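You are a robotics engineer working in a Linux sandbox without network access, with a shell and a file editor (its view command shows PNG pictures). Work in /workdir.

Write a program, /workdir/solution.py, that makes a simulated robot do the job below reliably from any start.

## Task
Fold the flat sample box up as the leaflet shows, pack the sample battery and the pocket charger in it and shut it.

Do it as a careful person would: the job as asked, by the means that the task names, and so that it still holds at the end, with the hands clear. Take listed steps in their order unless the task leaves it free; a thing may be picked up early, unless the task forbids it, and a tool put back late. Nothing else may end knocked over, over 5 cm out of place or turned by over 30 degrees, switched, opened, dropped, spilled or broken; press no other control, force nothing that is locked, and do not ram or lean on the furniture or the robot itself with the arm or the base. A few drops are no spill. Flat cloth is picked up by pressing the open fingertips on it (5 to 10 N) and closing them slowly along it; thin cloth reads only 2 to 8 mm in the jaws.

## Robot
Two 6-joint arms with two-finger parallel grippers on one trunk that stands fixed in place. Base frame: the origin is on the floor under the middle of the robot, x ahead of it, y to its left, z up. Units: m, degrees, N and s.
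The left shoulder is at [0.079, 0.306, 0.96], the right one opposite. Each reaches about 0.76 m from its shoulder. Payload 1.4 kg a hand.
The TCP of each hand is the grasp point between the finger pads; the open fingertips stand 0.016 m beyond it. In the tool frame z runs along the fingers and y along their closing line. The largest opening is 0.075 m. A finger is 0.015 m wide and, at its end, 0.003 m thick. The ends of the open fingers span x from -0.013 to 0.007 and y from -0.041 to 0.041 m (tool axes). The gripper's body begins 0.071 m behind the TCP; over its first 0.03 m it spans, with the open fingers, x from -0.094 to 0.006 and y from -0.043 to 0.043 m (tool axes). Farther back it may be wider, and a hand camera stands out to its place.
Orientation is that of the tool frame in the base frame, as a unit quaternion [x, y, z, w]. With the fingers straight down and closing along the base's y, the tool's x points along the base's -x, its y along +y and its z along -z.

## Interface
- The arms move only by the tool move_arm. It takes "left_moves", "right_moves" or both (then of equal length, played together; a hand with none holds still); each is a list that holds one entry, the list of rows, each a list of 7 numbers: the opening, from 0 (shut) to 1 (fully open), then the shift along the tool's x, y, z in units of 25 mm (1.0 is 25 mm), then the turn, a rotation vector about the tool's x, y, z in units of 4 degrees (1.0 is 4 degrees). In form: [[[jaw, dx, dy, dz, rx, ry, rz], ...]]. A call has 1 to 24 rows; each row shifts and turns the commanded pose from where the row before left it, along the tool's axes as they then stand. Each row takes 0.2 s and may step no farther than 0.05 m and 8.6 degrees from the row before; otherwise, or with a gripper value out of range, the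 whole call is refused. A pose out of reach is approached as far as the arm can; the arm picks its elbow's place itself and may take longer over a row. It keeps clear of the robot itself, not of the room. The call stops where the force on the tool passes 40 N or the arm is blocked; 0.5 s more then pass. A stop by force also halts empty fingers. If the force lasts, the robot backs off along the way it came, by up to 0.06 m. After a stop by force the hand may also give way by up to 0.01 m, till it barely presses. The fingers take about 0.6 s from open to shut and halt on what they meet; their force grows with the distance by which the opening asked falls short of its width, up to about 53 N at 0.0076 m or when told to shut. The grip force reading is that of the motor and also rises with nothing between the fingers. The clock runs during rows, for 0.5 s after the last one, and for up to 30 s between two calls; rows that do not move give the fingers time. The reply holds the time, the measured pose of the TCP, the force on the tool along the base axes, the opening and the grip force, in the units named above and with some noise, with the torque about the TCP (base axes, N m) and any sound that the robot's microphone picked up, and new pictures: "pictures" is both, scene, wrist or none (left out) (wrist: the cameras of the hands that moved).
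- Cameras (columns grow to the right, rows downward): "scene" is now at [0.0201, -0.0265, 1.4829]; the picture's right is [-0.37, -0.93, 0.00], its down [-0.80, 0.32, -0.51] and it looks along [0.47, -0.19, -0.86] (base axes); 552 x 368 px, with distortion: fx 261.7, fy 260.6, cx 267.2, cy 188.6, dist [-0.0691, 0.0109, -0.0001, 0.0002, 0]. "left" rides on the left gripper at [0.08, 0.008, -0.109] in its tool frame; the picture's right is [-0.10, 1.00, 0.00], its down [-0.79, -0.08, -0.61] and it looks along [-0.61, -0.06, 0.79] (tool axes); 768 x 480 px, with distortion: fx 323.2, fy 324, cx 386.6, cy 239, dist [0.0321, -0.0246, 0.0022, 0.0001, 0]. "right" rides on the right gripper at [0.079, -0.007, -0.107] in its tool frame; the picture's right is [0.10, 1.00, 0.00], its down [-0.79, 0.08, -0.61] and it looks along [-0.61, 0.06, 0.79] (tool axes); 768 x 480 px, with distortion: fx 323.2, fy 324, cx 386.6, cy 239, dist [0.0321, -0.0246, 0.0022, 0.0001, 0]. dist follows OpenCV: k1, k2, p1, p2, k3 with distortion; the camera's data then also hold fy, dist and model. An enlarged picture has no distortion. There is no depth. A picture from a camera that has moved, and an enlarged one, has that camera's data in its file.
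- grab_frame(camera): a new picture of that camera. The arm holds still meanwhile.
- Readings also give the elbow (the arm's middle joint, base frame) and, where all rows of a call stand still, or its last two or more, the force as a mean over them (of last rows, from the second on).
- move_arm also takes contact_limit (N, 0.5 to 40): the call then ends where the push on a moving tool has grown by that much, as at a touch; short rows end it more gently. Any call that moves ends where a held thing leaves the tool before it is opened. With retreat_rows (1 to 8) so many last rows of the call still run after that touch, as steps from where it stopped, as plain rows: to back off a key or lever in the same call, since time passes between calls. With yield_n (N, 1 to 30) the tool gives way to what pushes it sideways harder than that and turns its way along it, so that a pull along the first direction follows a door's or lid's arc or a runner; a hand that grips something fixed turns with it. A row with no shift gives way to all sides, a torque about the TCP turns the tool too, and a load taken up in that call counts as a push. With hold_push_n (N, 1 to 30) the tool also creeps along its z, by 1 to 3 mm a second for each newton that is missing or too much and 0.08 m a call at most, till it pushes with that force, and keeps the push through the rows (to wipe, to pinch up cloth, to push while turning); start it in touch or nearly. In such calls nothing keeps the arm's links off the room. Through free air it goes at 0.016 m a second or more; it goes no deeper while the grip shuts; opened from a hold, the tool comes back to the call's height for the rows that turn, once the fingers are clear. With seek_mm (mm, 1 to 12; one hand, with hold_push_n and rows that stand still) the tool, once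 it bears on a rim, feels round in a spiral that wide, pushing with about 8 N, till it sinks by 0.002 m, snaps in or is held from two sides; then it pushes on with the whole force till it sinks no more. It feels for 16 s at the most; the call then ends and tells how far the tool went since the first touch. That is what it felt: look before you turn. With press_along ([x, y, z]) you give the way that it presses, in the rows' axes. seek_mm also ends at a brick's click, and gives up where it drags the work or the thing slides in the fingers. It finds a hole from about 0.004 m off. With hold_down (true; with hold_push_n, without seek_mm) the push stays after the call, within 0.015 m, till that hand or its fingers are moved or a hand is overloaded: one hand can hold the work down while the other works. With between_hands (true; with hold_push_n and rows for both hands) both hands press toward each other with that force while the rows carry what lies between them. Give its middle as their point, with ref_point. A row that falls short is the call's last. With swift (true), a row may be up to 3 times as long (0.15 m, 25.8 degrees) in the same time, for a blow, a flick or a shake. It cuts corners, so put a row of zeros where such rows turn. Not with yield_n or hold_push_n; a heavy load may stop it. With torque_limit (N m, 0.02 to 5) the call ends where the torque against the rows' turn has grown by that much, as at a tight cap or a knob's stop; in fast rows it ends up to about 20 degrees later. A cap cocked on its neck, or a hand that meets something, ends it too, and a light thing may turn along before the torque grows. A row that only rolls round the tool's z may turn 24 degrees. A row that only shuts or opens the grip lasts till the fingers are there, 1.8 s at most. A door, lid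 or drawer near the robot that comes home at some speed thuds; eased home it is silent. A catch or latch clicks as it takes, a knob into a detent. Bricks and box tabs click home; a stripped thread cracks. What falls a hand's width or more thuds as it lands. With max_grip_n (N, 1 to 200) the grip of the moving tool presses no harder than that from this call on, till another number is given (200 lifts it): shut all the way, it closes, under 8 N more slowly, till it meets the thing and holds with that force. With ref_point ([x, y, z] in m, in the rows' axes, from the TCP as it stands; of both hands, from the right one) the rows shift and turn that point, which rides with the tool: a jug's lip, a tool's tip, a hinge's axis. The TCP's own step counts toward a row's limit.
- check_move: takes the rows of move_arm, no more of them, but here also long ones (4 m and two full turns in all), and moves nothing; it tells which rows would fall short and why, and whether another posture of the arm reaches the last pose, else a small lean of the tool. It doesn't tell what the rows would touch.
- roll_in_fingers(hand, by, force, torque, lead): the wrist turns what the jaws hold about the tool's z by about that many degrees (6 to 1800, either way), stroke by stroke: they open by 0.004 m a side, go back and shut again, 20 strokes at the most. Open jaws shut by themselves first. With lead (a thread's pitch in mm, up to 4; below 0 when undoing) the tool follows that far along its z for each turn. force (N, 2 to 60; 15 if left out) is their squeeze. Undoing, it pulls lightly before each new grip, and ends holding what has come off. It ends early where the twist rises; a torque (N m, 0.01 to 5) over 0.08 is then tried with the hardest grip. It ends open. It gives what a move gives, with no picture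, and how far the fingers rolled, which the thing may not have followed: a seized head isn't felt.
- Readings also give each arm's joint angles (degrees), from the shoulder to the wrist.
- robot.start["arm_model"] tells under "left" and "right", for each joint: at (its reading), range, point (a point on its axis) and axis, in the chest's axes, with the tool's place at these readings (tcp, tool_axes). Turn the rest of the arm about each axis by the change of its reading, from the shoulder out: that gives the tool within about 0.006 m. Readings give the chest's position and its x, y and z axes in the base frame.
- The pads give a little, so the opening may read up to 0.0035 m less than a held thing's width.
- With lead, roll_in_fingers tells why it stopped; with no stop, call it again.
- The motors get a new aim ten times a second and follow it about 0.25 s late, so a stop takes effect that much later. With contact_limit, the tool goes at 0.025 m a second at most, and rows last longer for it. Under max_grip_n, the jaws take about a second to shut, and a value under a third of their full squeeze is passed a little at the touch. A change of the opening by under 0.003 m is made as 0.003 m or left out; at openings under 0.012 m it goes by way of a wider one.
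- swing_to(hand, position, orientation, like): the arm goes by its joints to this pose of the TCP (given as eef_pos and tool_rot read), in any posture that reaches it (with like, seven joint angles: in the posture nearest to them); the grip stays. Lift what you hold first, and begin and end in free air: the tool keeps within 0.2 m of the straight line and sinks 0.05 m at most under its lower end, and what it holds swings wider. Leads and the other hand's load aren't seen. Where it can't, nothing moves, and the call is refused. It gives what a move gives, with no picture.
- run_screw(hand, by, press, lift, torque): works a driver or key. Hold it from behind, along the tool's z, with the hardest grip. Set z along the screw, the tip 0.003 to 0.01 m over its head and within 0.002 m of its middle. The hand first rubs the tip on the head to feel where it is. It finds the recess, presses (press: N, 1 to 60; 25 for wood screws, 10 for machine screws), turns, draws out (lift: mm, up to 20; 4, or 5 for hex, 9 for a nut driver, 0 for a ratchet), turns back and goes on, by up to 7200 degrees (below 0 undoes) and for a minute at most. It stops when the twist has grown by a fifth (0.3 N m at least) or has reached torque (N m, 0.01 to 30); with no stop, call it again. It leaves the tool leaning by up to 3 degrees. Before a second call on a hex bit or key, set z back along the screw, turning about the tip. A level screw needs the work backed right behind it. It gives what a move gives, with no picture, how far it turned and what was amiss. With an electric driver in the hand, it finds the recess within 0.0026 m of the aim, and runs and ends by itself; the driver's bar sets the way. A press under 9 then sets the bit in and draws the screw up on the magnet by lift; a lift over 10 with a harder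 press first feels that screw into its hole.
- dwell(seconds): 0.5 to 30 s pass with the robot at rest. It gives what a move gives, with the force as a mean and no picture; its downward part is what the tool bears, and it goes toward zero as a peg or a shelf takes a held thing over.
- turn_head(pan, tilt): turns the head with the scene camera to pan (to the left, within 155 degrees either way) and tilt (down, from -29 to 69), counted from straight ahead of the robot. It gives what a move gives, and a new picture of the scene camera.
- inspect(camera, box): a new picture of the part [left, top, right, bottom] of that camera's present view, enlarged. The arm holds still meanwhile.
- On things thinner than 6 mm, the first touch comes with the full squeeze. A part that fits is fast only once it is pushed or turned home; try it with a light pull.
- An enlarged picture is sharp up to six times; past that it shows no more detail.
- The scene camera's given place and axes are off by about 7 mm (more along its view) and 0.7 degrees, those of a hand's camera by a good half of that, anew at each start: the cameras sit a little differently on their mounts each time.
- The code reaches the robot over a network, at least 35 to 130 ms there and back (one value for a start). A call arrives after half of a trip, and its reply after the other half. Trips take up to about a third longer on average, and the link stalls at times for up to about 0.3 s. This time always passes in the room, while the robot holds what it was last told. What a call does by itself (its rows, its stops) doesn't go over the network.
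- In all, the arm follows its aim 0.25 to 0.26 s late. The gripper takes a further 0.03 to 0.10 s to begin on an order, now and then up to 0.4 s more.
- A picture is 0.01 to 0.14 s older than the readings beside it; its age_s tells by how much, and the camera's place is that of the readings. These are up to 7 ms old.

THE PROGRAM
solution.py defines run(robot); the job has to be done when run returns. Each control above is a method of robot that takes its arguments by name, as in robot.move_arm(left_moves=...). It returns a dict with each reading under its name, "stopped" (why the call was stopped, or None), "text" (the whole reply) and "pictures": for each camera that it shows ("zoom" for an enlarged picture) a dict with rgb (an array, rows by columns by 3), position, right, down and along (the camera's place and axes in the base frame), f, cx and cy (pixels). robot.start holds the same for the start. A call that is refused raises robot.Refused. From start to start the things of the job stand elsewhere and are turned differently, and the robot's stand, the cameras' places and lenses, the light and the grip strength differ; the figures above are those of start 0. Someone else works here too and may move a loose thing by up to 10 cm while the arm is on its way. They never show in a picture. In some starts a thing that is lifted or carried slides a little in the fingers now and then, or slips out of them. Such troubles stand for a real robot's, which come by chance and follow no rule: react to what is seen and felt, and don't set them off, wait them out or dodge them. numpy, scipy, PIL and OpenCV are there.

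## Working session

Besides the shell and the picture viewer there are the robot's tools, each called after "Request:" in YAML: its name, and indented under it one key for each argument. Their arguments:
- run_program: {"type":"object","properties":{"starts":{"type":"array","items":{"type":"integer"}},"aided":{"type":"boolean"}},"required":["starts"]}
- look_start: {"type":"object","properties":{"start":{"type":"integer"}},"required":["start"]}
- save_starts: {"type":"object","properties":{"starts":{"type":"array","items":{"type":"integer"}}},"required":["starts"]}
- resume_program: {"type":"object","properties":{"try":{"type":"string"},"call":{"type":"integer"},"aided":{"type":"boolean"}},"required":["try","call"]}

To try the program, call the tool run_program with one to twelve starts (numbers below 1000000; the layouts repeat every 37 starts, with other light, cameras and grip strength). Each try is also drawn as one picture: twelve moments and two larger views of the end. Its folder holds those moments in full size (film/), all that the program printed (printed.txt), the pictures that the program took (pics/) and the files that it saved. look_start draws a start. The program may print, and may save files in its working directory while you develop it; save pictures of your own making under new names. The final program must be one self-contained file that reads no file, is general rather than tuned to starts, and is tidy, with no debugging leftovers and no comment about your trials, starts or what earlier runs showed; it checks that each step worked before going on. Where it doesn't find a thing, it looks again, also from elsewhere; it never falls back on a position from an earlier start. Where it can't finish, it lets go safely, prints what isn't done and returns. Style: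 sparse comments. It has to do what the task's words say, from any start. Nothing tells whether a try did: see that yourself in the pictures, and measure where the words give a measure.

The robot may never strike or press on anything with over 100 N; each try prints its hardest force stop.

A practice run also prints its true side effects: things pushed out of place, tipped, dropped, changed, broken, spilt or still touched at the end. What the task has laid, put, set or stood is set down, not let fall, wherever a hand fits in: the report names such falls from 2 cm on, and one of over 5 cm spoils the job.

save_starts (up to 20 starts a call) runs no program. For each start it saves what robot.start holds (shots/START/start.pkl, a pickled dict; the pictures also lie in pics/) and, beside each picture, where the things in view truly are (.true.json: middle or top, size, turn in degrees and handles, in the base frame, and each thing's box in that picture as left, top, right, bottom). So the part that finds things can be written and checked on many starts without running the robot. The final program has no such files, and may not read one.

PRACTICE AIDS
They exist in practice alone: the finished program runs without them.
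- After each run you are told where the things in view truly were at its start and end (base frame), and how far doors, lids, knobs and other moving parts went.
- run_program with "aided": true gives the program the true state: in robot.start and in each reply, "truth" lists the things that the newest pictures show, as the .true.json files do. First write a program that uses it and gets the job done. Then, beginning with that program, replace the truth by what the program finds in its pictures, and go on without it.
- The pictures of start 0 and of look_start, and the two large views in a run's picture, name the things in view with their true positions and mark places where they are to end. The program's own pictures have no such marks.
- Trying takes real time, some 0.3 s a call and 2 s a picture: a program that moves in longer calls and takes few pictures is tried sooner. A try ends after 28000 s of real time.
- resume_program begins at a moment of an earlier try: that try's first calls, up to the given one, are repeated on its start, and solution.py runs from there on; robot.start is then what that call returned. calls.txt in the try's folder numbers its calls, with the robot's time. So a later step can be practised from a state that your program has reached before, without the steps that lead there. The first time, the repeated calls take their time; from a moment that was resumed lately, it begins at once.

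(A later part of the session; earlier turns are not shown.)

```bash
cd /workdir && cat src/e_cell.py
```

```text
WHOLE_TABLE = (0.1, -0.7), (0.9, 0.7)


class Cell(Rig):
    """The rig with its cameras, and what it knows of the box, the items and the table."""

    def __init__(self, robot):
        super().__init__(robot)
        self.box = self.table = self.pan = self.overview = None
        self.items = [Item('battery', (0.085, 0.05, 0.017), True, -0.034),
                      Item('charger', (0.068, 0.044, 0.018), False, 0.036)]
        self.head_error = ZERO, np.eye(3)
        self.pressed = set()  # the creases that have been bent all the way and held there

    def placed_items(self, but=None):
        return [item.in_berth(self.box) if item.packed else item for item in self.items
                if item.place is not None and not (but and but.name == item.name)]

    def obstacles(self, but=None):
        if self.table is None:
            return super().obstacles()
        clouds = [thing.cloud() for thing in [self.box] + self.placed_items(but)]
        return np.concatenate(clouds + [self.table.wall])

    def face(self, pan):
        if pan != self.pan:
            reply = self.call('turn_head', pan=pan, tilt=60)
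            self.pan, self.overview = pan, Picture(reply['pictures']['scene'], self.arms)

    def head_picture(self, low, high):
        """An enlarged picture of that part of the table."""
        corners = self.overview.project(
            np.array([(x, y, TABLE) for x, y in itertools.product(*zip(low, high))]))
        size = self.overview.size
        half = size / 2 * np.clip((np.ptp(corners, axis=0) / size).max(), 0.17, 1)
        middle = np.clip((corners.min(0) + corners.max(0)) / 2, half, size - half)
        frame = np.r_[middle - half, middle + half].round().astype(int).tolist()
        reply = self.call('inspect', camera='scene', box=frame)
        picture = Picture(reply['pictures']['zoom'], self.arms)
        (shift, turn), axes = self.head_error, picture.axes
        return picture.moved(axes @ shift, axes @ turn @ axes.T)

    def hand_picture(self, arm):
        picture = Picture(self.call('grab_frame', camera=arm.name)['pictures'][arm.name], self.arms)
        if arm.jaw == 1 and (mount := picture.mount_error(arm)) is not None:
            arm.mounts += [mount] if np.abs(mount).max() < 0.015 else []
        tip, R = arm.real()
        turn = R @ arm.R.T
        position = tip - R @ (TIP + arm.mount()) + turn @ (picture.position - arm.p)
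        return picture.moved(position - picture.position, turn)

    def view(self, low, high, scale, arm=None):
        picture = self.hand_picture(arm) if arm else self.head_picture(low, high)
        return TopView(picture, low, high, scale)

    def lookouts(self):
        """Brings one camera after the other to bear on the table; None stands for the head's."""
        for pan in (0, 25, -25):
            self.face(pan)
            yield None
        for arm in self.arms:
            self.travel({arm: Pose(vec(0.33, 0.24 * arm.side, 0.99), tool(-20 * arm.side), 0)})
            yield arm
            self.park()

    def around_box(self):
        corners = np.array([self.box.at('floor', x, y)
                            for x in (-0.17, 0.17) for y in (-0.22, 0.33)])
        return corners.min(0)[:2] - [0, 0.02], corners.max(0)[:2] + [0.07, 0.02]

    def box_view(self):
        self.face(0)
        view = self.view(*self.around_box(), 0.001)
        view.card[view.covered(self.placed_items(), 0.012) & (view.card < 0)] = 0
        return view

    def feel_card(self, arm):
        if arm.width < 0.0009:
            raise Hitch('the card is not between the fingers')

    def see(self, group=()):
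        """Measures the box anew; the creases in the group may have any angle by now."""
        loose = {parent for name in group for parent in lineage(name)}
        if self.clicks >= 2:
            self.box = self.box.bent(TRAY, 90, 81, 98, 90, 90, 90, 90)
            loose, group = loose - set(TRAY), [name for name in group if name not in TRAY]
        elif group == FRONT:
            loose |= set(TRAY)
        lookouts = self.lookouts()
        while True:
            view = self.box_view()
            box = view.fit(self.box, loose, group)
            if view.agreement(box, view.card) > 0.78:
                roll = box['wall top'] + box['inner wall']
                top = min(0.6 * roll, 81)
                self.box = box.bent(FRONT[1:], top, roll - top)
                return
            if (arm := next(lookouts, False)) is False:
                raise Hitch('the box is not to be seen')
            view = self.view(*WHOLE_TABLE, 0.004, arm)
            yaws = self.box.place[2] + np.arange(-48, 49, 6)
            self.box = view.settle(view.locate(self.box, view.card, yaws, 0.34), view.card)
            self.park()

    def spot(self, item, arm=None, radius=0.1):
        """The item as a close look near its supposed place shows it, or None."""
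        view = self.view(item.place[:2] - radius, item.place[:2] + radius, 0.0015, arm)
        evidence = view.looks_like(item, self.box)
        fits = [view.settle(view.locate(posture, evidence, range(0, 180, 10), 0.08), evidence)
                for posture in item.postures()]
        return max((fit for fit in fits if view.shows(fit, evidence)), default=None,
                   key=lambda fit: view.cover(fit, evidence) + 50 * fit.on_edge())

    def find(self, item):
        self.face(0)
        guess, item.place = item.moved(item.place), None
        if guess.place is not None and guess.near(found := self.spot(guess), 0.03):
            item.place, item.size = found.place, found.size
            return
        item.fallen = item.lifted
        for arm in self.lookouts():
            view = self.view(*WHOLE_TABLE, 0.004, arm)
            evidence = view.looks_like(item, self.box)
            if item.fallen:
                evidence[distances(view.grid, self.table.spots) > 0.07] = -1
            for _ in range(3):
                guess = view.locate(item.moved(vec(0.45, 0, 0)), evidence, range(0, 180, 15), 0.08)
                if guess.near(found := self.spot(guess, arm), 0.03):
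                    item.place, item.size = found.place, found.size
                    return
                evidence[np.linalg.norm(view.grid - guess.place[:2], axis=2) < 0.06] = -1
        raise Hitch(f'the {item.name} is not to be seen')

    def survey(self):
        """Finds the blank, the items and the table. A lid lying to the right mirrors the world."""
        for arm in self.lookouts():
            view = self.view(*WHOLE_TABLE, 0.004, arm)
            box = view.locate(Box((0.42, 0, 0)), view.card, range(-180, 180, 6), 0.34)
            self.box = view.settle(box, view.card)
            if view.agreement(self.box, view.card) > 0.7:
                break
        else:
            raise Hitch('the flat box is not to be seen')
        x, y, yaw = self.box.place
        if abs(yaw) > 90:
            self.left, self.right, self.pan = self.right, self.left, None
            self.box = Box((x, -y, wrap(180 - yaw)))
            for arm in self.arms:
                arm.mirror()
        self.park()
        self.head_error = ZERO, np.eye(3)
        self.see()
        picture = self.head_picture(*self.around_box())
        if fit := picture.align(self.box, (8, 5, 4, 3, 3, 3)):
            self.head_error = ((fit[0].position - picture.position) @ picture.axes,
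                               picture.axes.T @ fit[0].axes)
        for item in self.items:
            self.find(item)
        self.face(0)
        self.table = Table(self.view(*WHOLE_TABLE, 0.004), [self.box] + self.items)

    def approach(self, goals):
        """Brings the hands up to the box, and checks that it still lies where it was seen."""
        self.travel(goals)
        view = self.box_view()
        box = view.refine(self.box, [], 2)
        if (np.abs(box.place - self.box.place) > (0.008, 0.008, 4)).any():
            raise Hitch('the box has moved')

    def sight(self, arm, pose):
        """Learns the arm's error from its camera's picture of the flat blank."""
        self.approach({arm: pose})
        picture, (tip, R) = self.hand_picture(arm), arm.real()
        view = TopView(picture, *self.around_box(), 0.004)
        seen = view.settle(self.box, view.card)
        turn = self.box.B @ seen.B.T
        eye = self.box.at('floor', 0, 0) + turn @ (picture.position - seen.at('floor', 0, 0))
        guess = picture.moved(eye - picture.position, turn)
        if fit := guess.align(self.box, (30, 20, 12, 8, 5, 4, 3, 3)):
            turn = fit[0].axes @ picture.axes.T
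            lever, J = turn @ (tip - picture.position), np.eye(6)
            J[:3, 3:] = cross(np.eye(3), lever).T
            noise = 0.16 * J @ np.linalg.inv(fit[1] + 1e-3 * np.eye(6)) @ J.T
            arm.learn(fit[0].position + lever, turn @ R, noise)

    def calibrate(self, count):
        spots = (((-0.05, 0.14, 0.08), -30, 0), ((-0.08, 0.04, 0.08), -75, 30),
                 ((0.06, 0.03, 0.06), -60, 15), ((-0.06, 0.09, 0.05), 0, 20),
                 ((-0.02, 0.11, 0.05), -100, 15), ((-0.02, 0.08, 0.09), -45, 10))
        for arm in self.arms:
            for offset, azimuth, tilt in spots[arm.sightings:] + spots[:arm.sightings]:
                if arm.sightings < count:
                    tip = self.box.at('floor', 0, 0.04) + vec(*offset) * [1, arm.side, 1]
                    tip[0] = np.clip(tip[0], 0.3, min(0.46, self.table.wall[:, 0].min() - 0.11))
                    poses = [Pose(point, tool(azimuth * arm.side, tilt), 1)
                             for point in np.linspace(tip, (0.35, 0.2 * arm.side, tip[2]), 12)]
                    self.sight(arm, roomy(poses, lambda pose: leeway(self, {arm: [pose]})))
            self.park()


class Rehearsal:
    """Stands in for the cell, to tell the least room that an action has with the box at a place."""
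    other = Rig.other

    def __init__(self, cell, place, action):
        self.left, self.right, self.table, self.clicks = cell.left, cell.right, cell.table, 0
        self.box, self.joints, self.jaws, self.bodies = cell.box.moved(place), {}, {}, {}
        self.swept, self.pressed = [self.box.cloud()], set()
        self.rooms = [gap(self.swept[0], self.table.wall) - 0.012,
                      place[0] - self.table.edge - 0.05]
        action(self)
        self.least = min(self.rooms)

    def wait(self, *_):
        pass

    feel_card = expect = wait

    def approach(self, goals):
        self.go({arm: [pose] for arm, pose in goals.items()})

    def go(self, ways, **_):
        for poses in itertools.zip_longest(*ways.values()):
            for arm, pose in zip(ways, poses):
                if pose:
                    self.take(arm, pose)
            if len(self.bodies) == 2:
                self.rooms.append(arms_gap(*self.bodies.values()) + 0.004)

    def track(self, ways, *_):
        self.go(ways)
        return dict.fromkeys(ways, ZERO)

    def take(self, arm, pose):
        q, miss = arm.solve(pose.tip, pose.R, self.joints.get(arm))
        self.joints[arm], command = q, arm.loaded(q, pose)
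        self.jaws[arm] = self.jaws.get(arm, 0) if pose.jaw is None else pose.jaw
        true, believed = self.bodies[arm] = arm.body(q, self.jaws[arm], command)
        self.swept.append(true[SOLID][true[SOLID, 2] - true[SOLID, 3] < TABLE + 0.03])
        self.rooms += [arm.slack(q, command) - miss, trunk_gap(believed) - 0.018,
                       gap(true[SOLID], self.table.wall)]
        x, _, z = pose.tip + pose.R @ pose.at - (self.table.edge, 0, TABLE)
        if pose.force[2] < -5:
            self.rooms.append(x + (0.03 if z > 0.02 else -0.004))
        elif pose.force[2] < 0 and z < 0.005:
            self.rooms.append(abs(x + 0.004) - 0.014)


def distances(points, cloud):
    return cKDTree(cloud[:, :2]).query(points[..., :2])[0]


def leeway(cell, ways):
    """The least room that the arms have along these ways."""
    rehearsal = Rehearsal(cell, cell.box.place, lambda stand_in: stand_in.go(ways))
    return min(rehearsal.rooms[2:])


def roomy(options, space, enough=0.015):
    """The first option that leaves space enough, or else the one that leaves most."""
    tried = []
    for option in options:
        tried.append((space(option), option))
        if tried[-1][0] >= enough:
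            break
    return max(tried, key=lambda pair: pair[0])[1]
```

```bash
cd /workdir && cat src/d_sight.py
```

```text
APEX = vec(0.0059, 0, 0.0144)  # where the fingertips' outline peaks in a hand camera's picture


class Picture:
    def __init__(self, data, arms):
        flip = arms[0].flip
        self.rgb, self.position = unclipped(data['rgb']), data['position'] * flip
        self.axes = (np.array([data[key] for key in ('right', 'down', 'along')]) * flip).T
        self.f, self.centre = vec(data['f'], data.get('fy', data['f'])), vec(data['cx'], data['cy'])
        self.dist = np.array(data.get('dist', [0] * 5), float)
        self.size = np.array(self.rgb.shape[1::-1])
        self.clear = np.ones(self.rgb.shape[:2], np.uint8)
        for arm in arms:
            self.hide(arm.outline())

    def hide(self, balls):
        for (x, y, z), radius in zip((balls[:, :3] - self.position) @ self.axes, balls[:, 3]):
            if z > radius + 0.04 and np.hypot(x, y) < 2.5 * z:
                radius = (radius + min(0.016, 0.08 * z)) * np.linalg.norm([x, y, z]) / z ** 2
                centre = self.centre + self.f * vec(x, y) / z
                cv2.circle(self.clear, centre.astype(int).tolist(), int(radius * self.f[0]), 0, -1)

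    def moved(self, shift, turn):
        picture = copy.copy(self)
        picture.position, picture.axes = self.position + shift, turn @ self.axes
        return picture

    def project(self, points):
        local = (points - self.position) @ self.axes
        x, y = np.moveaxis(local[..., :2] / np.maximum(local[..., 2:], 1e-3), -1, 0)
        k1, k2, p1, p2, _ = self.dist
        r = np.minimum(x * x + y * y, 3)
        k = 1 + k1 * r + k2 * r * r
        return self.centre + self.f * np.stack([x * k + 2 * p1 * x * y + p2 * (r + 2 * x * x),
                                                y * k + 2 * p2 * x * y + p1 * (r + 2 * y * y)], -1)

    def ray(self, pixel):
        distorted = ((pixel - self.centre) / self.f)[None, None]
        return self.axes @ np.r_[cv2.undistortPoints(distorted, np.eye(3), self.dist)[0, 0], 1]

    def align(self, box, reaches):
        """Moves the camera till the flat blank's outline fits; also gives the fit's information."""
        rgb = self.rgb.astype(np.float32)
        white = white_of(rgb[::3, ::3].reshape(-1, 3))
        warmth = cv2.GaussianBlur(rgb[..., 0] / white[0] - rgb[..., 2] / white[2], (0, 0), 0.7)
        light = (rgb / white).mean(2)
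        rim, outward = box.put('floor', OUTLINE[0] + CARD * Z), OUTLINE[1] @ box.B.T
        picture = self
        for reach in reaches:
            pixels = picture.project(rim)
            inside = ((pixels > 4) & (pixels < self.size - 5)).all(1)
            if inside.sum() < 40:
                return None
            points, normals, pixels = rim[inside], outward[inside], pixels[inside]
            along = picture.project(points + 0.001 * cross(Z, normals)) - pixels
            across = along[:, ::-1] * [1, -1] / np.linalg.norm(along, axis=1)[:, None]
            out = picture.project(points + 0.001 * normals) - pixels
            across *= np.sign((across * out).sum(1))[:, None]
            scan = np.arange(-reach - 2, reach + 2.01, 0.5)
            profile = sample(warmth, pixels[:, None] + across[:, None] * scan[:, None])
            drop, scan = profile[:, :-4] - profile[:, 4:], scan[2:-2]
            peak = np.argmax(drop * (1 - 0.3 * np.abs(scan) / reach), 1).clip(1, len(scan) - 2)
            a, b, c = (drop[np.arange(len(peak)), peak + k] for k in (-1, 0, 1))
            found = scan[peak] + 0.25 * np.clip((a - c) / np.minimum(a - 2 * b + c, -1e-6), -2, 2)
            good = (b > 0.08) & (sample(light, pixels + across * (found + 7)[:, None]) > 0.45)
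            trust = good * np.where(((points - picture.position) * normals).sum(1) < 0, 0.3, 1)
            J = np.stack([((picture.moved(d[:3], expm(d[3:])).project(points) - pixels) * across)
                          .sum(1) / 1e-4 for d in np.eye(6) * 1e-4], 1)
            change, damping = np.zeros(6), np.diag([1, 1, 1, .04, .04, .04]) * (40 * reach) ** 2
            for _ in range(6):
                miss = found - J @ change
                weight = trust / (1 + (4 * miss / reach) ** 2) ** 2
                information = J.T @ (J * weight[:, None])
                change = np.linalg.solve(information + damping, J.T @ (weight * found))
            picture = picture.moved(change[:3], expm(change[3:]))
        fitting = (good & (np.abs(miss) < 1.5)).sum()
        return (picture, information) if fitting > max(60, 0.7 * good.sum()) else None

    def mount_error(self, arm):
        """How far the open fingertips show from where the camera's given place puts them."""
        light = cv2.GaussianBlur(self.rgb.max(2).astype(np.float32), (0, 0), 0.6)
        span, rays = arm.width + 0.003, []
        for sy in (-1, 1):
            u, v = self.project(arm.p + arm.R @ (APEX + sy * span / 2 * Y)).astype(int)
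            window = cv2.resize(light[v - 40:v + 50, u - 40:u + 40], None, fx=4, fy=4,
                                interpolation=cv2.INTER_CUBIC)
            dark, bright = np.percentile(window[-40:], 12), np.percentile(window[:120], 40)
            labels = cv2.connectedComponents(np.uint8(window < (dark + bright) / 2))[1]
            if bright < dark + 40 or not labels[-1].any():
                return None
            y, x = np.nonzero(labels == np.bincount(labels[-1])[1:].argmax() + 1)
            top = y < y.min() + 14
            if y.min() < 10 or not 100 < top.sum() < 450:
                return None
            ray = self.ray((vec(x[top].mean(), y[top].mean()) + 0.5) / 4 + (u - 40.5, v - 40.5))
            rays.append(ray @ arm.R / np.linalg.norm((ray @ arm.R)[::2]))
        apex = np.mean(rays, 0) * span / (rays[1][1] - rays[0][1])
        return (self.position - arm.p) @ arm.R + apex - APEX


def unclipped(rgb):
    """In a blown-out picture, white stands for much more than it reads: darkens all the rest."""
    green = rgb[..., 1:2]
    if (green > 250).mean() < max(0.3, 0.75 * (green > 200).mean()):
        return rgb
    return np.uint8(rgb * np.interp(np.minimum(rgb, green), (246, 253), (0.67, 1)))


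def sample(image, pixels):
    return map_coordinates(image, [pixels[..., 1], pixels[..., 0]], order=1, mode='nearest')


def warmth_of(rgb):
    return (rgb[..., 0] - rgb[..., 2]) / (rgb[..., 0] + rgb[..., 2] + 0.1)


def white_of(colours):
    """The colour of the table or a label: pale, and cooler than the card."""
    pallor = colours.min(1)
    pale = colours[pallor >= 0.6 * np.percentile(pallor, 98)]
    warmth = warmth_of(pale)
    return np.maximum(np.percentile(pale[warmth < np.percentile(warmth, 10) + 0.08], 60, 0), 1)


def disc(radius):
    return cv2.getStructuringElement(cv2.MORPH_ELLIPSE, (2 * int(radius) + 1,) * 2)


def crowding(pixels, tx, ty, length, span=9):
    """How many edges fall together at each point; they have to share its evidence."""
    pairs = cKDTree(pixels).query_pairs(span, output_type='ndarray')
    i, j = np.r_[pairs, pairs[:, ::-1]].T
    dx, dy = (pixels[j] - pixels[i]).T
    along, across = np.abs(dx * tx[i] + dy * ty[i]), dx * ty[i] - dy * tx[i]
    shares = length[j] * (1 - along / span) * np.exp(-(across / 3) ** 2)
    return np.maximum((length + np.bincount(i, shares, len(pixels))) / span, 1)


class TopView:
    """A picture redrawn as it falls on the table, in colours relative to the table's."""

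    def __init__(self, picture, low, high, scale):
        self.eye, self.low, self.scale = picture.position, np.array(low), scale
        x, y = np.meshgrid(*(np.arange(a, b, scale) for a, b in zip(low, high)))
        self.grid = np.dstack([x, y])
        pixels = np.float32(picture.project(np.dstack([x, y, np.full_like(x, TABLE)])))
        rgb = np.float32(cv2.remap(picture.rgb, pixels, None, cv2.INTER_LINEAR))
        self.clear = cv2.remap(picture.clear, pixels, None, cv2.INTER_NEAREST) > 0
        rgb /= white_of(rgb[self.clear]) if self.clear.any() else 1
        self.warmth = warmth_of(rgb)
        self.light, self.blue = rgb.mean(2), self.warmth < -0.13
        self.card = self.evidence(np.clip((self.warmth - 0.115) / 0.05, -1, 1))
        self.card[self.grown(np.uint8(self.blue), 0.003) > 0] = 0
        smooth = cv2.GaussianBlur(np.log(self.light + 0.1), (0, 0), 0.9)
        gx, gy = (cv2.Sobel(smooth, cv2.CV_32F, *d) * self.clear / 8 for d in ((1, 0), (0, 1)))
        self.slopes = [cv2.GaussianBlur(g, (0, 0), 1.2) for g in (gx * gx, gx * gy, gy * gy)]

    def evidence(self, votes):
        return np.float32(np.where(self.clear, votes, 0))

    def grown(self, mask, margin):
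        return cv2.dilate(mask, disc(margin / self.scale))

    def pixels(self, points):
        rays = points - self.eye
        reach = (TABLE - self.eye[2]) / np.minimum(rays[:, 2:], -0.01)
        return (self.eye[:2] + rays[:, :2] * reach - self.low) / self.scale

    def silhouette(self, solids, shape=None, shift=0):
        mask = np.zeros(shape or self.light.shape, np.uint8)
        for solid in solids:
            corners = np.int32((self.pixels(solid) + shift) * 16)
            cv2.fillConvexPoly(mask, cv2.convexHull(corners), 1, shift=4)
        return mask

    def covered(self, things, margin):
        solids = [solid for thing in things for solid in thing.solids()]
        return self.grown(self.silhouette(solids), margin) > 0

    def cover(self, thing, evidence):
        """The area of the thing's outline that looks like it, less what does not, in mm2."""
        mask = self.silhouette(thing.solids())
        return cv2.mean(evidence, mask)[0] * cv2.countNonZero(mask) * (1e3 * self.scale) ** 2

    def agreement(self, thing, evidence):
        """From 1 down: how well the outline is filled, and how free the band round it is."""
        mask = self.silhouette(thing.solids())
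        band = self.grown(mask, 0.012) > self.grown(mask, 0.003)
        inside, outside = evidence[mask > 0], evidence[band]
        return min(inside.sum() / (np.abs(inside).sum() + 0.02 * inside.size + 1),
                   -outside.sum() / (np.abs(outside).sum() + 1) + 0.2)

    def locate(self, thing, evidence, yaws, radius):
        """The thing at its best place in the whole view."""
        half, found = int(radius / self.scale), []
        shift = half - (thing.place[:2] - self.low) / self.scale
        for yaw in yaws:
            turned = thing.moved(vec(*thing.place[:2], yaw))
            mask = self.silhouette(turned.solids(), (2 * half + 1,) * 2, shift)
            kernel = np.float32(2 * mask) - self.grown(mask, 0.016)
            fit = cv2.filter2D(evidence, -1, kernel, borderType=cv2.BORDER_CONSTANT)
            _, score, _, (u, v) = cv2.minMaxLoc(fit)
            found.append((score, *self.grid[v, u], yaw))
        return thing.moved(vec(*max(found)[1:]))

    def settle(self, thing, evidence):
        steps = np.diag([3 * self.scale, 3 * self.scale, 3])
        place = climb(lambda x: self.cover(thing.moved(x), evidence), thing.place, steps)[0]
        return thing.moved(place)

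    def match(self, box):
        points, steps = box.visible_edges(self.eye)
        pixels = self.pixels(points)
        along = self.pixels(points + steps) - pixels
        length = np.linalg.norm(along, axis=1) + 1e-6
        (tx, ty), (xx, xy, yy) = along.T / length, (sample(g, pixels) for g in self.slopes)
        energy = np.maximum(ty * ty * xx - 2 * tx * ty * xy + tx * tx * yy, 0)
        weight = length * (xx + yy > 0) / crowding(pixels, tx, ty, length)
        edges = (energy / (energy + 0.02 ** 2) - 0.35) @ weight * 1e3 * self.scale
        sunk = max(0, TABLE - points[:, 2].min())
        return self.cover(box, self.card) + 5 * edges - 2e5 * sunk

    def fit(self, box, loose, group):
        """Refines the place and the loose creases, after trying all angles for the group."""
        for _ in range(2 if group else 0):
            scan = np.arange(0, 110, (4, 10, 15)[len(group) - 1])
            tried = [box.bent(group, *a) for a in itertools.product(scan, repeat=len(group))]
            tried = sorted(tried, key=lambda b: -self.cover(b, self.card))[:60]
            tried = sorted(tried, key=lambda b: -self.match(b))[:2 * len(group) - 1] + [box]
            standing = len(group) == 1 and box[group[0]] > 76  # edge-on, its lean hardly shows
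            box = max((self.refine(b, group, 2) for b in tried),
                      key=lambda b: self.match(b) - 12 * standing * min(box.bend_to(b), 15))
            box = self.refine(box, sorted(loose), 4)
        return box if group else self.refine(box, sorted(loose), 4)

    def refine(self, box, names, rounds):
        def shaped(x):
            return box.moved(x[:3]).bent(names, *x[3:])

        def score(x):
            return self.match(shaped(x)) - 8 * box.bend_to(shaped(x))

        start = np.r_[box.place, [box[name] for name in names]]
        steps = list(np.diag([0.003, 0.003, 1.5] + [6] * len(names)))
        steps += [steps[3 + k] - steps[3 + names.index(PANELS[name].parent)]
                  for k, name in enumerate(names)
                  if PANELS[name].parent in names and name in FRONT + BACK]
        return shaped(climb(score, start, np.array(steps), rounds)[0])

    def casing(self, item):
        dark = (self.light < 0.5) & (self.warmth < 0.15) & ~self.blue
        return (self.blue if item.blue else dark) & self.clear

    def enclosed(self, casing):
        """A casing's colour, filled in with the label that it surrounds."""
        mask = np.uint8(casing)
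        for contour in cv2.findContours(mask, cv2.RETR_LIST, cv2.CHAIN_APPROX_SIMPLE)[0]:
            hull = cv2.convexHull(contour)
            if cv2.contourArea(hull) * self.scale ** 2 < 0.008:
                cv2.fillConvexPoly(mask, hull, 1)
        return mask & (self.warmth < 0.15)

    def looks_like(self, item, box):
        """Evidence for the item; none against it in deep shade or behind the box's walls."""
        casing = self.casing(item)
        if not item.blue:
            casing &= self.grown(self.enclosed(self.blue), 0.003) == 0
        unknown = self.silhouette(box.solids(WALLS)) | (self.light < 0.3)
        return self.evidence(np.where(self.enclosed(casing), 1, unknown - 1.0))

    def shows(self, item, evidence):
        """Whether the item is there. Its label has to show unless it may have turned over."""
        outline = self.silhouette(item.solids()) > 0
        share = self.casing(item)[outline].sum() / ((evidence[outline] != 0).sum() + 1)
        seen = (evidence[outline] > 0).sum() * self.scale ** 2 / item.size[0] / item.size[1:].max()
        coloured = share > (0.5 if item.on_edge() else 0.15) and (share < 0.8 or item.lifted)
        return coloured and seen > 0.4 and self.agreement(item, evidence) > 0.6


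class Table:
    """The table's front edge, its free spots, and the leaflet as a wall of points."""

    def __init__(self, view, things):
        taken = view.covered(things, 0.02)
        self.edge = self.front_edge(view, view.clear & ~taken)
        x, y = view.grid[..., 0], view.grid[..., 1]
        printed = (view.slopes[0] + view.slopes[2] > 0.03 ** 2) & view.clear & ~taken
        printed = np.uint8(printed & (x > self.edge + 0.1) & (np.abs(y) < 0.42))
        for operation in (cv2.MORPH_CLOSE, cv2.MORPH_OPEN):
            printed = cv2.morphologyEx(printed, operation, disc(0.012 / view.scale))
        rows = np.flatnonzero(printed.any(1))[::4]
        feet = view.grid[rows, printed[rows].argmax(1)]
        self.wall = np.array([(x + 0.45 * up, y, TABLE + up, 0.01) for x, y in feet if x < 0.8
                              for up in np.arange(0, 0.28, 0.025)] + [(1, 0, TABLE, 0)])
        bare = (view.light > 0.7) & (np.abs(view.warmth) < 0.07) & view.clear & (printed == 0)
        depth = cv2.distanceTransform(np.uint8((bare | taken) & (x > self.edge)), cv2.DIST_L2, 5)
        self.spots = view.grid[::3, ::3][depth[::3, ::3] * view.scale > 0.055]

    @staticmethod
    def front_edge(view, free):
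        """The x of the farthest line across the view at which the light drops toward the robot."""
        light = np.where(free, np.log(view.light + 0.1), np.nan)
        drop = np.roll(light, -2, 1) - np.roll(light, 2, 1)
        xs = np.arange(0.17, 0.42, 0.002)
        x, slope, y = np.meshgrid(xs, np.linspace(-0.04, 0.04, 9), np.arange(-0.4, 0.4, 0.01),
                                  indexing='ij')
        drops = sample(drop, (np.stack([x + slope * y, y], -1) - view.low) / view.scale)
        score = (np.nansum(drops.clip(-0.1, 0.4), 2) / (np.isfinite(drops).sum(2) + 2)).max(1)
        last = xs[score >= min(0.13, score.max())][-1]
        return xs[np.argmax(score * (xs > last - 0.02) * (xs <= last))]
```

```bash
cd /workdir && cat src/g_job.py
```

```text
def reaching(arm, point):
    """Tool orientations for pressing on that point, the most natural first."""
    x, y = point[:2] - arm.point[0, :2]
    return [tool(np.degrees(np.arctan2(y, x)) + turn, tilt, roll) for tilt in (12, 22, 30, 36, 43)
            for turn, roll in ((0, 0), (-40, 0), (40, 0), (0, 90), (0, -90))]


class Drag:
    """Closed fingertips that press on the first point of a path and draw it along."""

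    def __init__(self, cell, press, choices, height=0.04):
        """Takes for each arm the first of its paths that leaves it room."""
        self.paths, self.down, self.up, obstacles = {}, -press * Z, height * Z, cell.obstacles()

        def space(ways):
            first = ways[arm][0]
            body = arm.balls(arm.solve(first.tip, first.R)[0], 0)[SOLID]
            raised = obstacles[obstacles[:, 2] > TABLE + 0.025]
            ways = {hand: [way[0].but(self.up)] + way for hand, way in ways.items()}
            return min(leeway(cell, ways), gap(body, raised) + 0.005)

        for arm, paths in choices.items():
            options = [{**self.paths, arm: [Pose(point, R, 0, self.down) for point in path]}
                       for path in paths for R in reaching(arm, path[0])]
            self.paths = roomy(options, space)

    def hover(self):
        return {arm: path[0].but(self.up) for arm, path in self.paths.items()}

    def draw(self, cell):
        down, landings, ways = self.down, {}, {}
        for arm, path in self.paths.items():
            first = path[0].but()
            landings[arm] = [first.but(0.015 * Z), first.but(0.005 * Z), first,
                             first.but(force=down / 2), first.but(force=down)]
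            moves = [(b, b.tip - a.tip) for a, b in zip(path, path[1:])]
            way = [pose.but(force=down - 0.45 * down[2] * move / (np.linalg.norm(move) + 0.001))
                   for pose, move in moves]
            ways[arm] = way + way[-1:] * 2
        cell.go(landings, step=0.012)
        cell.go(ways, step=0.012)
        cell.arrive({arm: way[-1] for arm, way in ways.items()})
        ends = {arm: Pose(*arm.real()) for arm in ways}
        cell.go({arm: [end.but(force=down), end, end, end.but(0.04 * Z)]
                 for arm, end in ends.items()})


def between(box, place, count=7):
    return [box.moved(x) for x in np.linspace(box.place, place, count)]


def slide_item(cell, item, goal):
    def drag_from(top, height):
        return Drag(cell, 5.5, {arm: [np.linspace(top, vec(*goal, top[2]), 3)]}, height)

    if hemmed(cell, item):
        raise Hitch(f'the lid is in the way of the {item.name}')
    arm = hand_for(cell, item)
    cell.travel(drag_from(item.top(), 0.09).hover())
    seen = cell.spot(item, arm, 0.16) or item  # the box may hide it from the hand's camera
    if not item.near(seen, 0.045):
        raise Hitch(f'the {item.name} has moved')
    drag = drag_from((2 * seen.top() + item.top()) / 3, 0.04)
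    cell.travel(drag.hover())
    drag.draw(cell)
    item.place = vec(*goal, item.place[2])
    cell.park()
    cell.find(item)


def hemmed(cell, item):
    """Whether the item lies so close by the raised lid that the box has to make way for it."""
    lid = cell.box.cloud(BACK + WINGS)
    close = distances(lid, item.cloud()) < 0.03
    return (lid[close, 2] > TABLE + 0.03).any() and not in_box(cell, item)


def free_spot(cell, item, cloud):
    """The nearest spot with a clear way to it that is in easy reach and away from the cloud."""
    spots, things = cell.table.spots, cell.obstacles(but=item)
    ways = distances(np.linspace(item.place[:2], spots, 12), things)
    reach = np.linalg.norm(spots - (0.06, 0.3 * np.sign(item.place[1])), axis=1)
    faults = [np.minimum(ways[0], 0.09) - ways.min(0), np.abs(reach - 0.35) - 0.1,
              0.105 - distances(spots, np.r_[cloud, things])]
    cost = np.linalg.norm(spots - item.place[:2], axis=1) + (60, 5, 20) @ np.maximum(faults, 0)
    best = [spots[k] for k in cost.argsort()[:240:4] if cost[k] < cost.min() + 0.3]
    graspable = (spot for spot in best if grasp(cell, item.moved(vec(*spot, item.place[2]))))
    return next(graspable, best[0])


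def upright(box):
    return box['near side'] > 70


def move_box(cell, place):
    steps = between(cell.box, place)
    if upright(cell.box):
        holds = roomy(([side_hold(cell, sx, box) for box in steps] for sx in (-1, 1)),
                      lambda holds: leeway(cell, {cell.right: [hold.pose for hold in holds]}), 0)
        cell.approach({cell.right: holds[0].hover()})
        holds[0].land(1)
        cell.go({cell.right: [hold.pressed(1) for hold in holds + holds[-1:]]}, step=0.012, turn=4)
        cell.arrive({cell.right: holds[-1].pressed(1)})
        holds[-1].pose = Pose(*cell.right.real(), 0)
        holds[-1].leave()
    else:
        def paths(*ys):
            return [[box.at('floor', x, y, CARD) for box in steps[::2]]
                    for y in ys for x in (0, 0.05, -0.05)]

        drag = Drag(cell, 8, {cell.left: paths(0.22, 0.19, 0.15, 0.1),
                              cell.right: paths(-0.16, -0.1, -0.05)})
        cell.approach(drag.hover())
        drag.draw(cell)
    cell.box = steps[-1]
    cell.park()
    cell.see()


def work_place(cell, action, afresh=False):
    """The place for the box that leaves the action room enough, with the least upheaval."""
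    home = vec(0.4, -0.048, 0)

    def try_hold(rehearsal):
        if upright(cell.box):
            rehearsal.go({cell.right: [side_hold(rehearsal, -1).pressed(1)]})

    def score(place):
        least = min(Rehearsal(cell, place, trial).least for trial in (action, try_hold))
        upheaval = np.abs(place - cell.box.place) + 2 * np.abs(place - home)
        turned = min(abs(place[2] - cell.box.place[2]), 12)
        return min(least, 0.014) - upheaval @ (0.01, 0.01, 3e-5) + afresh * 5e-4 * turned

    starts = [home + off for off in itertools.product((-0.03, 0.03), (-0.08, 0), (-65, -20, 0, 20))]
    starts = sorted(starts + [cell.box.place], key=score)[-2:]
    found = [climb(score, start, np.diag([0.02, 0.03, 10]), 3) for start in starts]
    return max(found, key=lambda result: result[1])[0]


def try_apart(rehearsal, item):
    rehearsal.rooms.append(distances(item.cloud(), rehearsal.box.cloud()).min() - 0.035)


def arrange(cell, action, afresh):
    """Brings the box to where there is room for the action, and clears the items out of the way."""
    def rehearse(rehearsal):
        action(rehearsal)
        for item in stuck:
            try_apart(rehearsal, item)

    if cell.box['back wall'] > 60:  # the lid is in the way of the grip that moves the box
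        return
    for tolerance in (0.005, 0.007, 0.01, 0.015, 1):
        loose = [item for item in cell.items if not item.packed]
        for item in loose:
            cell.find(item)
        stuck = [item for item in loose if hemmed(cell, item)]
        trial = Rehearsal(cell, cell.box.place, rehearse)
        if afresh or trial.least < 0.01 - tolerance and tolerance < 1:
            better = Rehearsal(cell, work_place(cell, rehearse, afresh), rehearse)
            if afresh or better.least > trial.least + tolerance - 0.002:
                trial, afresh = better, False
        place = trial.box.place
        swept = np.concatenate(trial.swept + [box.cloud() for box in between(cell.box, place, 4)])
        for item in [item for item in loose if item not in stuck] * 3:
            if distances(item.cloud(), swept).min() < 0.035 and not in_box(cell, item):
                slide_item(cell, item, free_spot(cell, item, swept))
        if (place == cell.box.place).all():
            return
        move_box(cell, place)


def in_box(cell, item):
    return (np.abs(cell.box.local(item.top())[:2]) < (0.087, 0.065)).all()


def seated(cell, item):
    """Whether the item lies in the box, clear of where the wings and the flap will go."""
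    corners = cell.box.local(item.cloud()[:, :3])[:, :2]
    return (np.abs(corners - (0, 0.006)) < (0.078, 0.06)).all()


def hand_for(cell, item):
    return cell.left if item.place[1] > 0 else cell.right


def grasp(cell, item, margin=0.006):
    """A grasp across the item that is in reach and clear of the rest, or None."""
    arm, inside, options = hand_for(cell, item), in_box(cell, item), []
    other, obstacles = cell.other(arm), cell.obstacles(but=item)
    jaw = (item.size[1] + 0.012) / OPENING if inside else 1
    for azimuth in wrap(item.place[2] + vec(0, 180)):
        pose = Pose(vec(*item.place[:2], TABLE + 0.004 + 2 * CARD * inside), tool(azimuth), jaw)
        body = arm.body(arm.solve(pose.tip, pose.R)[0], jaw)
        space = room(body, other.body(other.aim, other.jaw), obstacles)
        if (space > (0.003 if inside else 0.01)
                and leeway(cell, {arm: [pose.but(0.05 * Z), pose]}) > margin):
            options.append((abs(azimuth + 30 * arm.side), pose))
    return min(options, key=lambda option: option[0])[1] if options else None


def carry_way(cell, item):
    """The room and the poses of a way low round the open lid and over a wall, to the berth."""
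    def way(lead, spots):
        points = [(*spot, 0.035) for spot in spots] + [(*spot, 0.078) for spot in spots[1:]]
        points += [(item.berth, 0.004, z) for z in (0.078, 0.016, 0.0055)]
        poses = [Pose(box.at('floor', *point), R, 0) for point in points]
        inboard = min(pose.tip[0] for pose in poses[1:]) - cell.table.edge - 0.035
        return min(leeway(cell, {arm: poses}), inboard, 0.02 + 0.2 * lead), poses

    box, arm = cell.box, hand_for(cell, item)
    R = tool(wrap(box.place[2] + 90 + 45 * arm.side, 180) - 45 * arm.side)
    if in_box(cell, item):
        return way(0, [])
    x, y, _ = box.local(item.top())
    routes = [(sx * x, [(sx * max(sx * x, 0.15), y), (sx * 0.15, 0.004)]) for sx in (1, -1)]
    routes.append((-y, [(x, min(y, -0.135)), (item.berth, -0.135)]))
    return roomy((way(*route) for route in sorted(routes)[:0:-1]), lambda option: option[0])


def try_carry(rehearsal, item):
    space, way = carry_way(rehearsal, item)
    rehearsal.go({hand_for(rehearsal, item): way})
    rehearsal.rooms.append(space)
    try_apart(rehearsal, item)


def carry_in(cell, item):
    arm, pose, way = hand_for(cell, item), grasp(cell, item, 0), carry_way(cell, item)[1]
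    above = (0.07 if in_box(cell, item) else 0.035) * Z
    cell.travel({arm: pose.but(above + 0.015 * Z)})
    seen = cell.spot(item, arm, 0.16)
    if seen and seen.on_edge():
        return topple(cell, seen, arm)
    if seen is None or not (pose := grasp(cell, seen, 0)) or hand_for(cell, seen) is not arm:
        raise Hitch(f'the {item.name} has moved')
    if not item.near(seen, 0.02):
        item.place = seen.place
        return carry_in(cell, item)

    def check_grip():
        if abs(arm.width - item.size[1] + 0.001) > 0.006:
            raise Hitch(f'the {item.name} is not in the hand')

    cell.go({arm: [pose.but(above), pose.but(0.02 * Z), pose, pose]})
    cell.go({arm: [pose.but(jaw=0)] * 7}, max_grip_n=25)
    check_grip()
    item.place, item.lifted = None, True
    cell.go({arm: [pose.but(above, 0)]})
    cell.travel({arm: way[0]})
    cell.go({arm: way[:-1]}, step=0.03)
    check_grip()
    cell.go({arm: [way[-1]] + [way[-1].but(force=-2 * Z)] * 2})
    opened = way[-1].but(jaw=(item.size[1] + 0.008) / OPENING)
    cell.go({arm: [opened] * 3 + [opened.but(0.08 * Z)]}, max_grip_n=200)
    item.place, item.fallen = item.in_berth(cell.box).place, False


def topple(cell, item, arm):
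    """Lays an item that has come to stand on its edge flat again, toward the open side."""
    top, across = item.top(), rot(Z, item.place[2]) @ Y
    if (across @ (cell.box.at('floor', 0, 0) - top) > 0) != in_box(cell, item):
        across = -across
    behind = max(0.003, min(distances(top, cell.box.cloud(WALLS)) - 0.014, 0.022))
    path = top - 0.011 * Z + np.outer((-behind, 0.015, 0.04), across)
    drag = Drag(cell, 1, {arm: [path]})
    cell.travel(drag.hover())
    drag.draw(cell)


def nudge(cell, item):
    """Draws an item that has come to lie against a wall of the box to its berth."""
    hold = side_hold(cell, 1 if cell.box.local(item.top())[0] < 0 else -1)
    path = np.linspace(item.top(), item.in_berth(cell.box).top(), 3) + 2 * CARD * Z
    drag = Drag(cell, 5.5, {cell.left: [path]})
    cell.approach({cell.right: hold.hover(), **drag.hover()})
    hold.land(3)
    drag.draw(cell)
    hold.leave()


def pack(cell, item):
    if item.on_edge():
        return topple(cell, item, hand_for(cell, item))
    if grasp(cell, item):
        carry_in(cell, item)
    elif in_box(cell, item):
        nudge(cell, item)
    else:
        return slide_item(cell, item, free_spot(cell, item, cell.box.cloud()))
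    cell.park()
    cell.see()
    for thing in cell.items:
        if thing.packed:
            thing.place, thing.packed = thing.in_berth(cell.box).place, False
        cell.find(thing)
        thing.packed = seated(cell, thing) and not (thing.fallen and grasp(cell, thing))


def try_tuck(rehearsal):
    """The box stays where it is shut, so it should stand wholly on the table there."""
    tuck_flap(rehearsal)
    rehearsal.rooms.append(rehearsal.box.place[0] - rehearsal.table.edge - 0.082)


Step = collections.namedtuple('Step', 'name done action trial creases')


def plan(cell):
    """The leaflet's steps in stages; a stage is over once its last step is done."""
    def step(name, done, action, creases, **arguments):
        action = functools.partial(action, **arguments)
        return Step(name, done, action, action, creases)

    def fold(name, angle, action, creases=None, **arguments):
        return step(f'the {name}', lambda: cell.box[name] > angle, action, creases or (name,),
                    **arguments)

    def wing(sx):
        name = part('wing', sx)
        return step(f'the {name}', lambda: name in cell.pressed and cell.box[name] > 80,
                    fold_wing, (name,), sx=sx)

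    def calibration(count, trial):
        return Step('the calibration', lambda: min(arm.sightings for arm in cell.arms) >= count,
                    lambda _: cell.calibrate(count), trial, ())

    def packing(item):
        def trial(rehearsal):
            if grasp(cell, item) and not in_box(cell, item):
                try_carry(rehearsal, item)

        return Step(f'packing the {item.name}', lambda: item.packed, lambda _: pack(cell, item),
                    trial, ())

    def front_lifted():
        return cell.box.at('inner wall', 0, -0.1892)[2] > TABLE + 0.06 or cell.box['wall top'] > 45

    def lid_lifted():
        return cell.box.at('flap', 0, 0.2978)[2] > TABLE + 0.016

    def tucked():
        return cell.box['back wall'] > 78 and cell.box['lid'] > 68

    def shut():
        level = cell.box['back wall'] + cell.box['lid'] > 176
        return 'lid' in cell.pressed and tucked() and level

    sides = [fold(part('side', sx), angle, action, sx=sx) for sx in (1, -1)
             for angle, action in ((42, lift_side), (72, set_side))]
    return [
        [calibration(2, None), calibration(5, sides[0].action)],
        sides,
        [*(fold(part('front ear', sx), 76, fold_ear, end=-1, sx=sx) for sx in (1, -1)),
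         step('the front wall', front_lifted, lift_front, FRONT),
         step('the inner wall', lambda: cell.clicks >= 2, roll_front, FRONT)],
        [fold(part('back ear', sx), 76, fold_ear, end=1, sx=sx) for sx in (1, -1)],
        [step('lifting the lid', lid_lifted, lift_lid, BACK[:2]),
         fold('back wall', 22, fold_back, BACK[:2])],
        [wing(1), wing(-1), fold('flap', 48, fold_flap), *map(packing, cell.items),
         Step('tucking the flap in', tucked, tuck_flap, try_tuck, BACK),
         step('shutting the lid', shut, press_lid, BACK)]]


def attempt(cell, action):
    """Runs the action and parks the arms; after a hitch it lets go first."""
    for _ in range(3):
        try:
            action()
            return cell.park()
        except (Hitch, ArithmeticError, LookupError, ValueError, cv2.error) as hitch:
            print('Hitch:', hitch)
            cell.let_go()
            action = cell.reset_commands


def work(cell):
    """Takes the first step of each stage that is not done; gives the steps that are left."""
    stages = plan(cell)
    while stages:
        tries = collections.Counter()
        while not stages[0][-1].done():
            undone = [step for step in stages[0] if not step.done()]
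            step = undone[0]
            tries[step.action] += 1
            if tries[step.action] > 8:
                return list(dict.fromkeys(step.name for step in sum(stages[1:], undone)))

            def act():
                if step.trial:
                    arrange(cell, step.trial, afresh=tries[step.action] in (3, 5, 7))
                step.action(cell)

            attempt(cell, act)
            attempt(cell, lambda: cell.see(step.creases))
        stages.pop(0)
    return []


def run(robot):
    cell = Cell(robot)
    attempt(cell, cell.reset_commands)
    for _ in range(3):
        if cell.table is None:
            attempt(cell, cell.survey)
    undone = work(cell) if cell.table else ['all of the job']
    print(f'Not done: {", ".join(undone)}.' if undone else 'The box is folded, packed and shut.')
```

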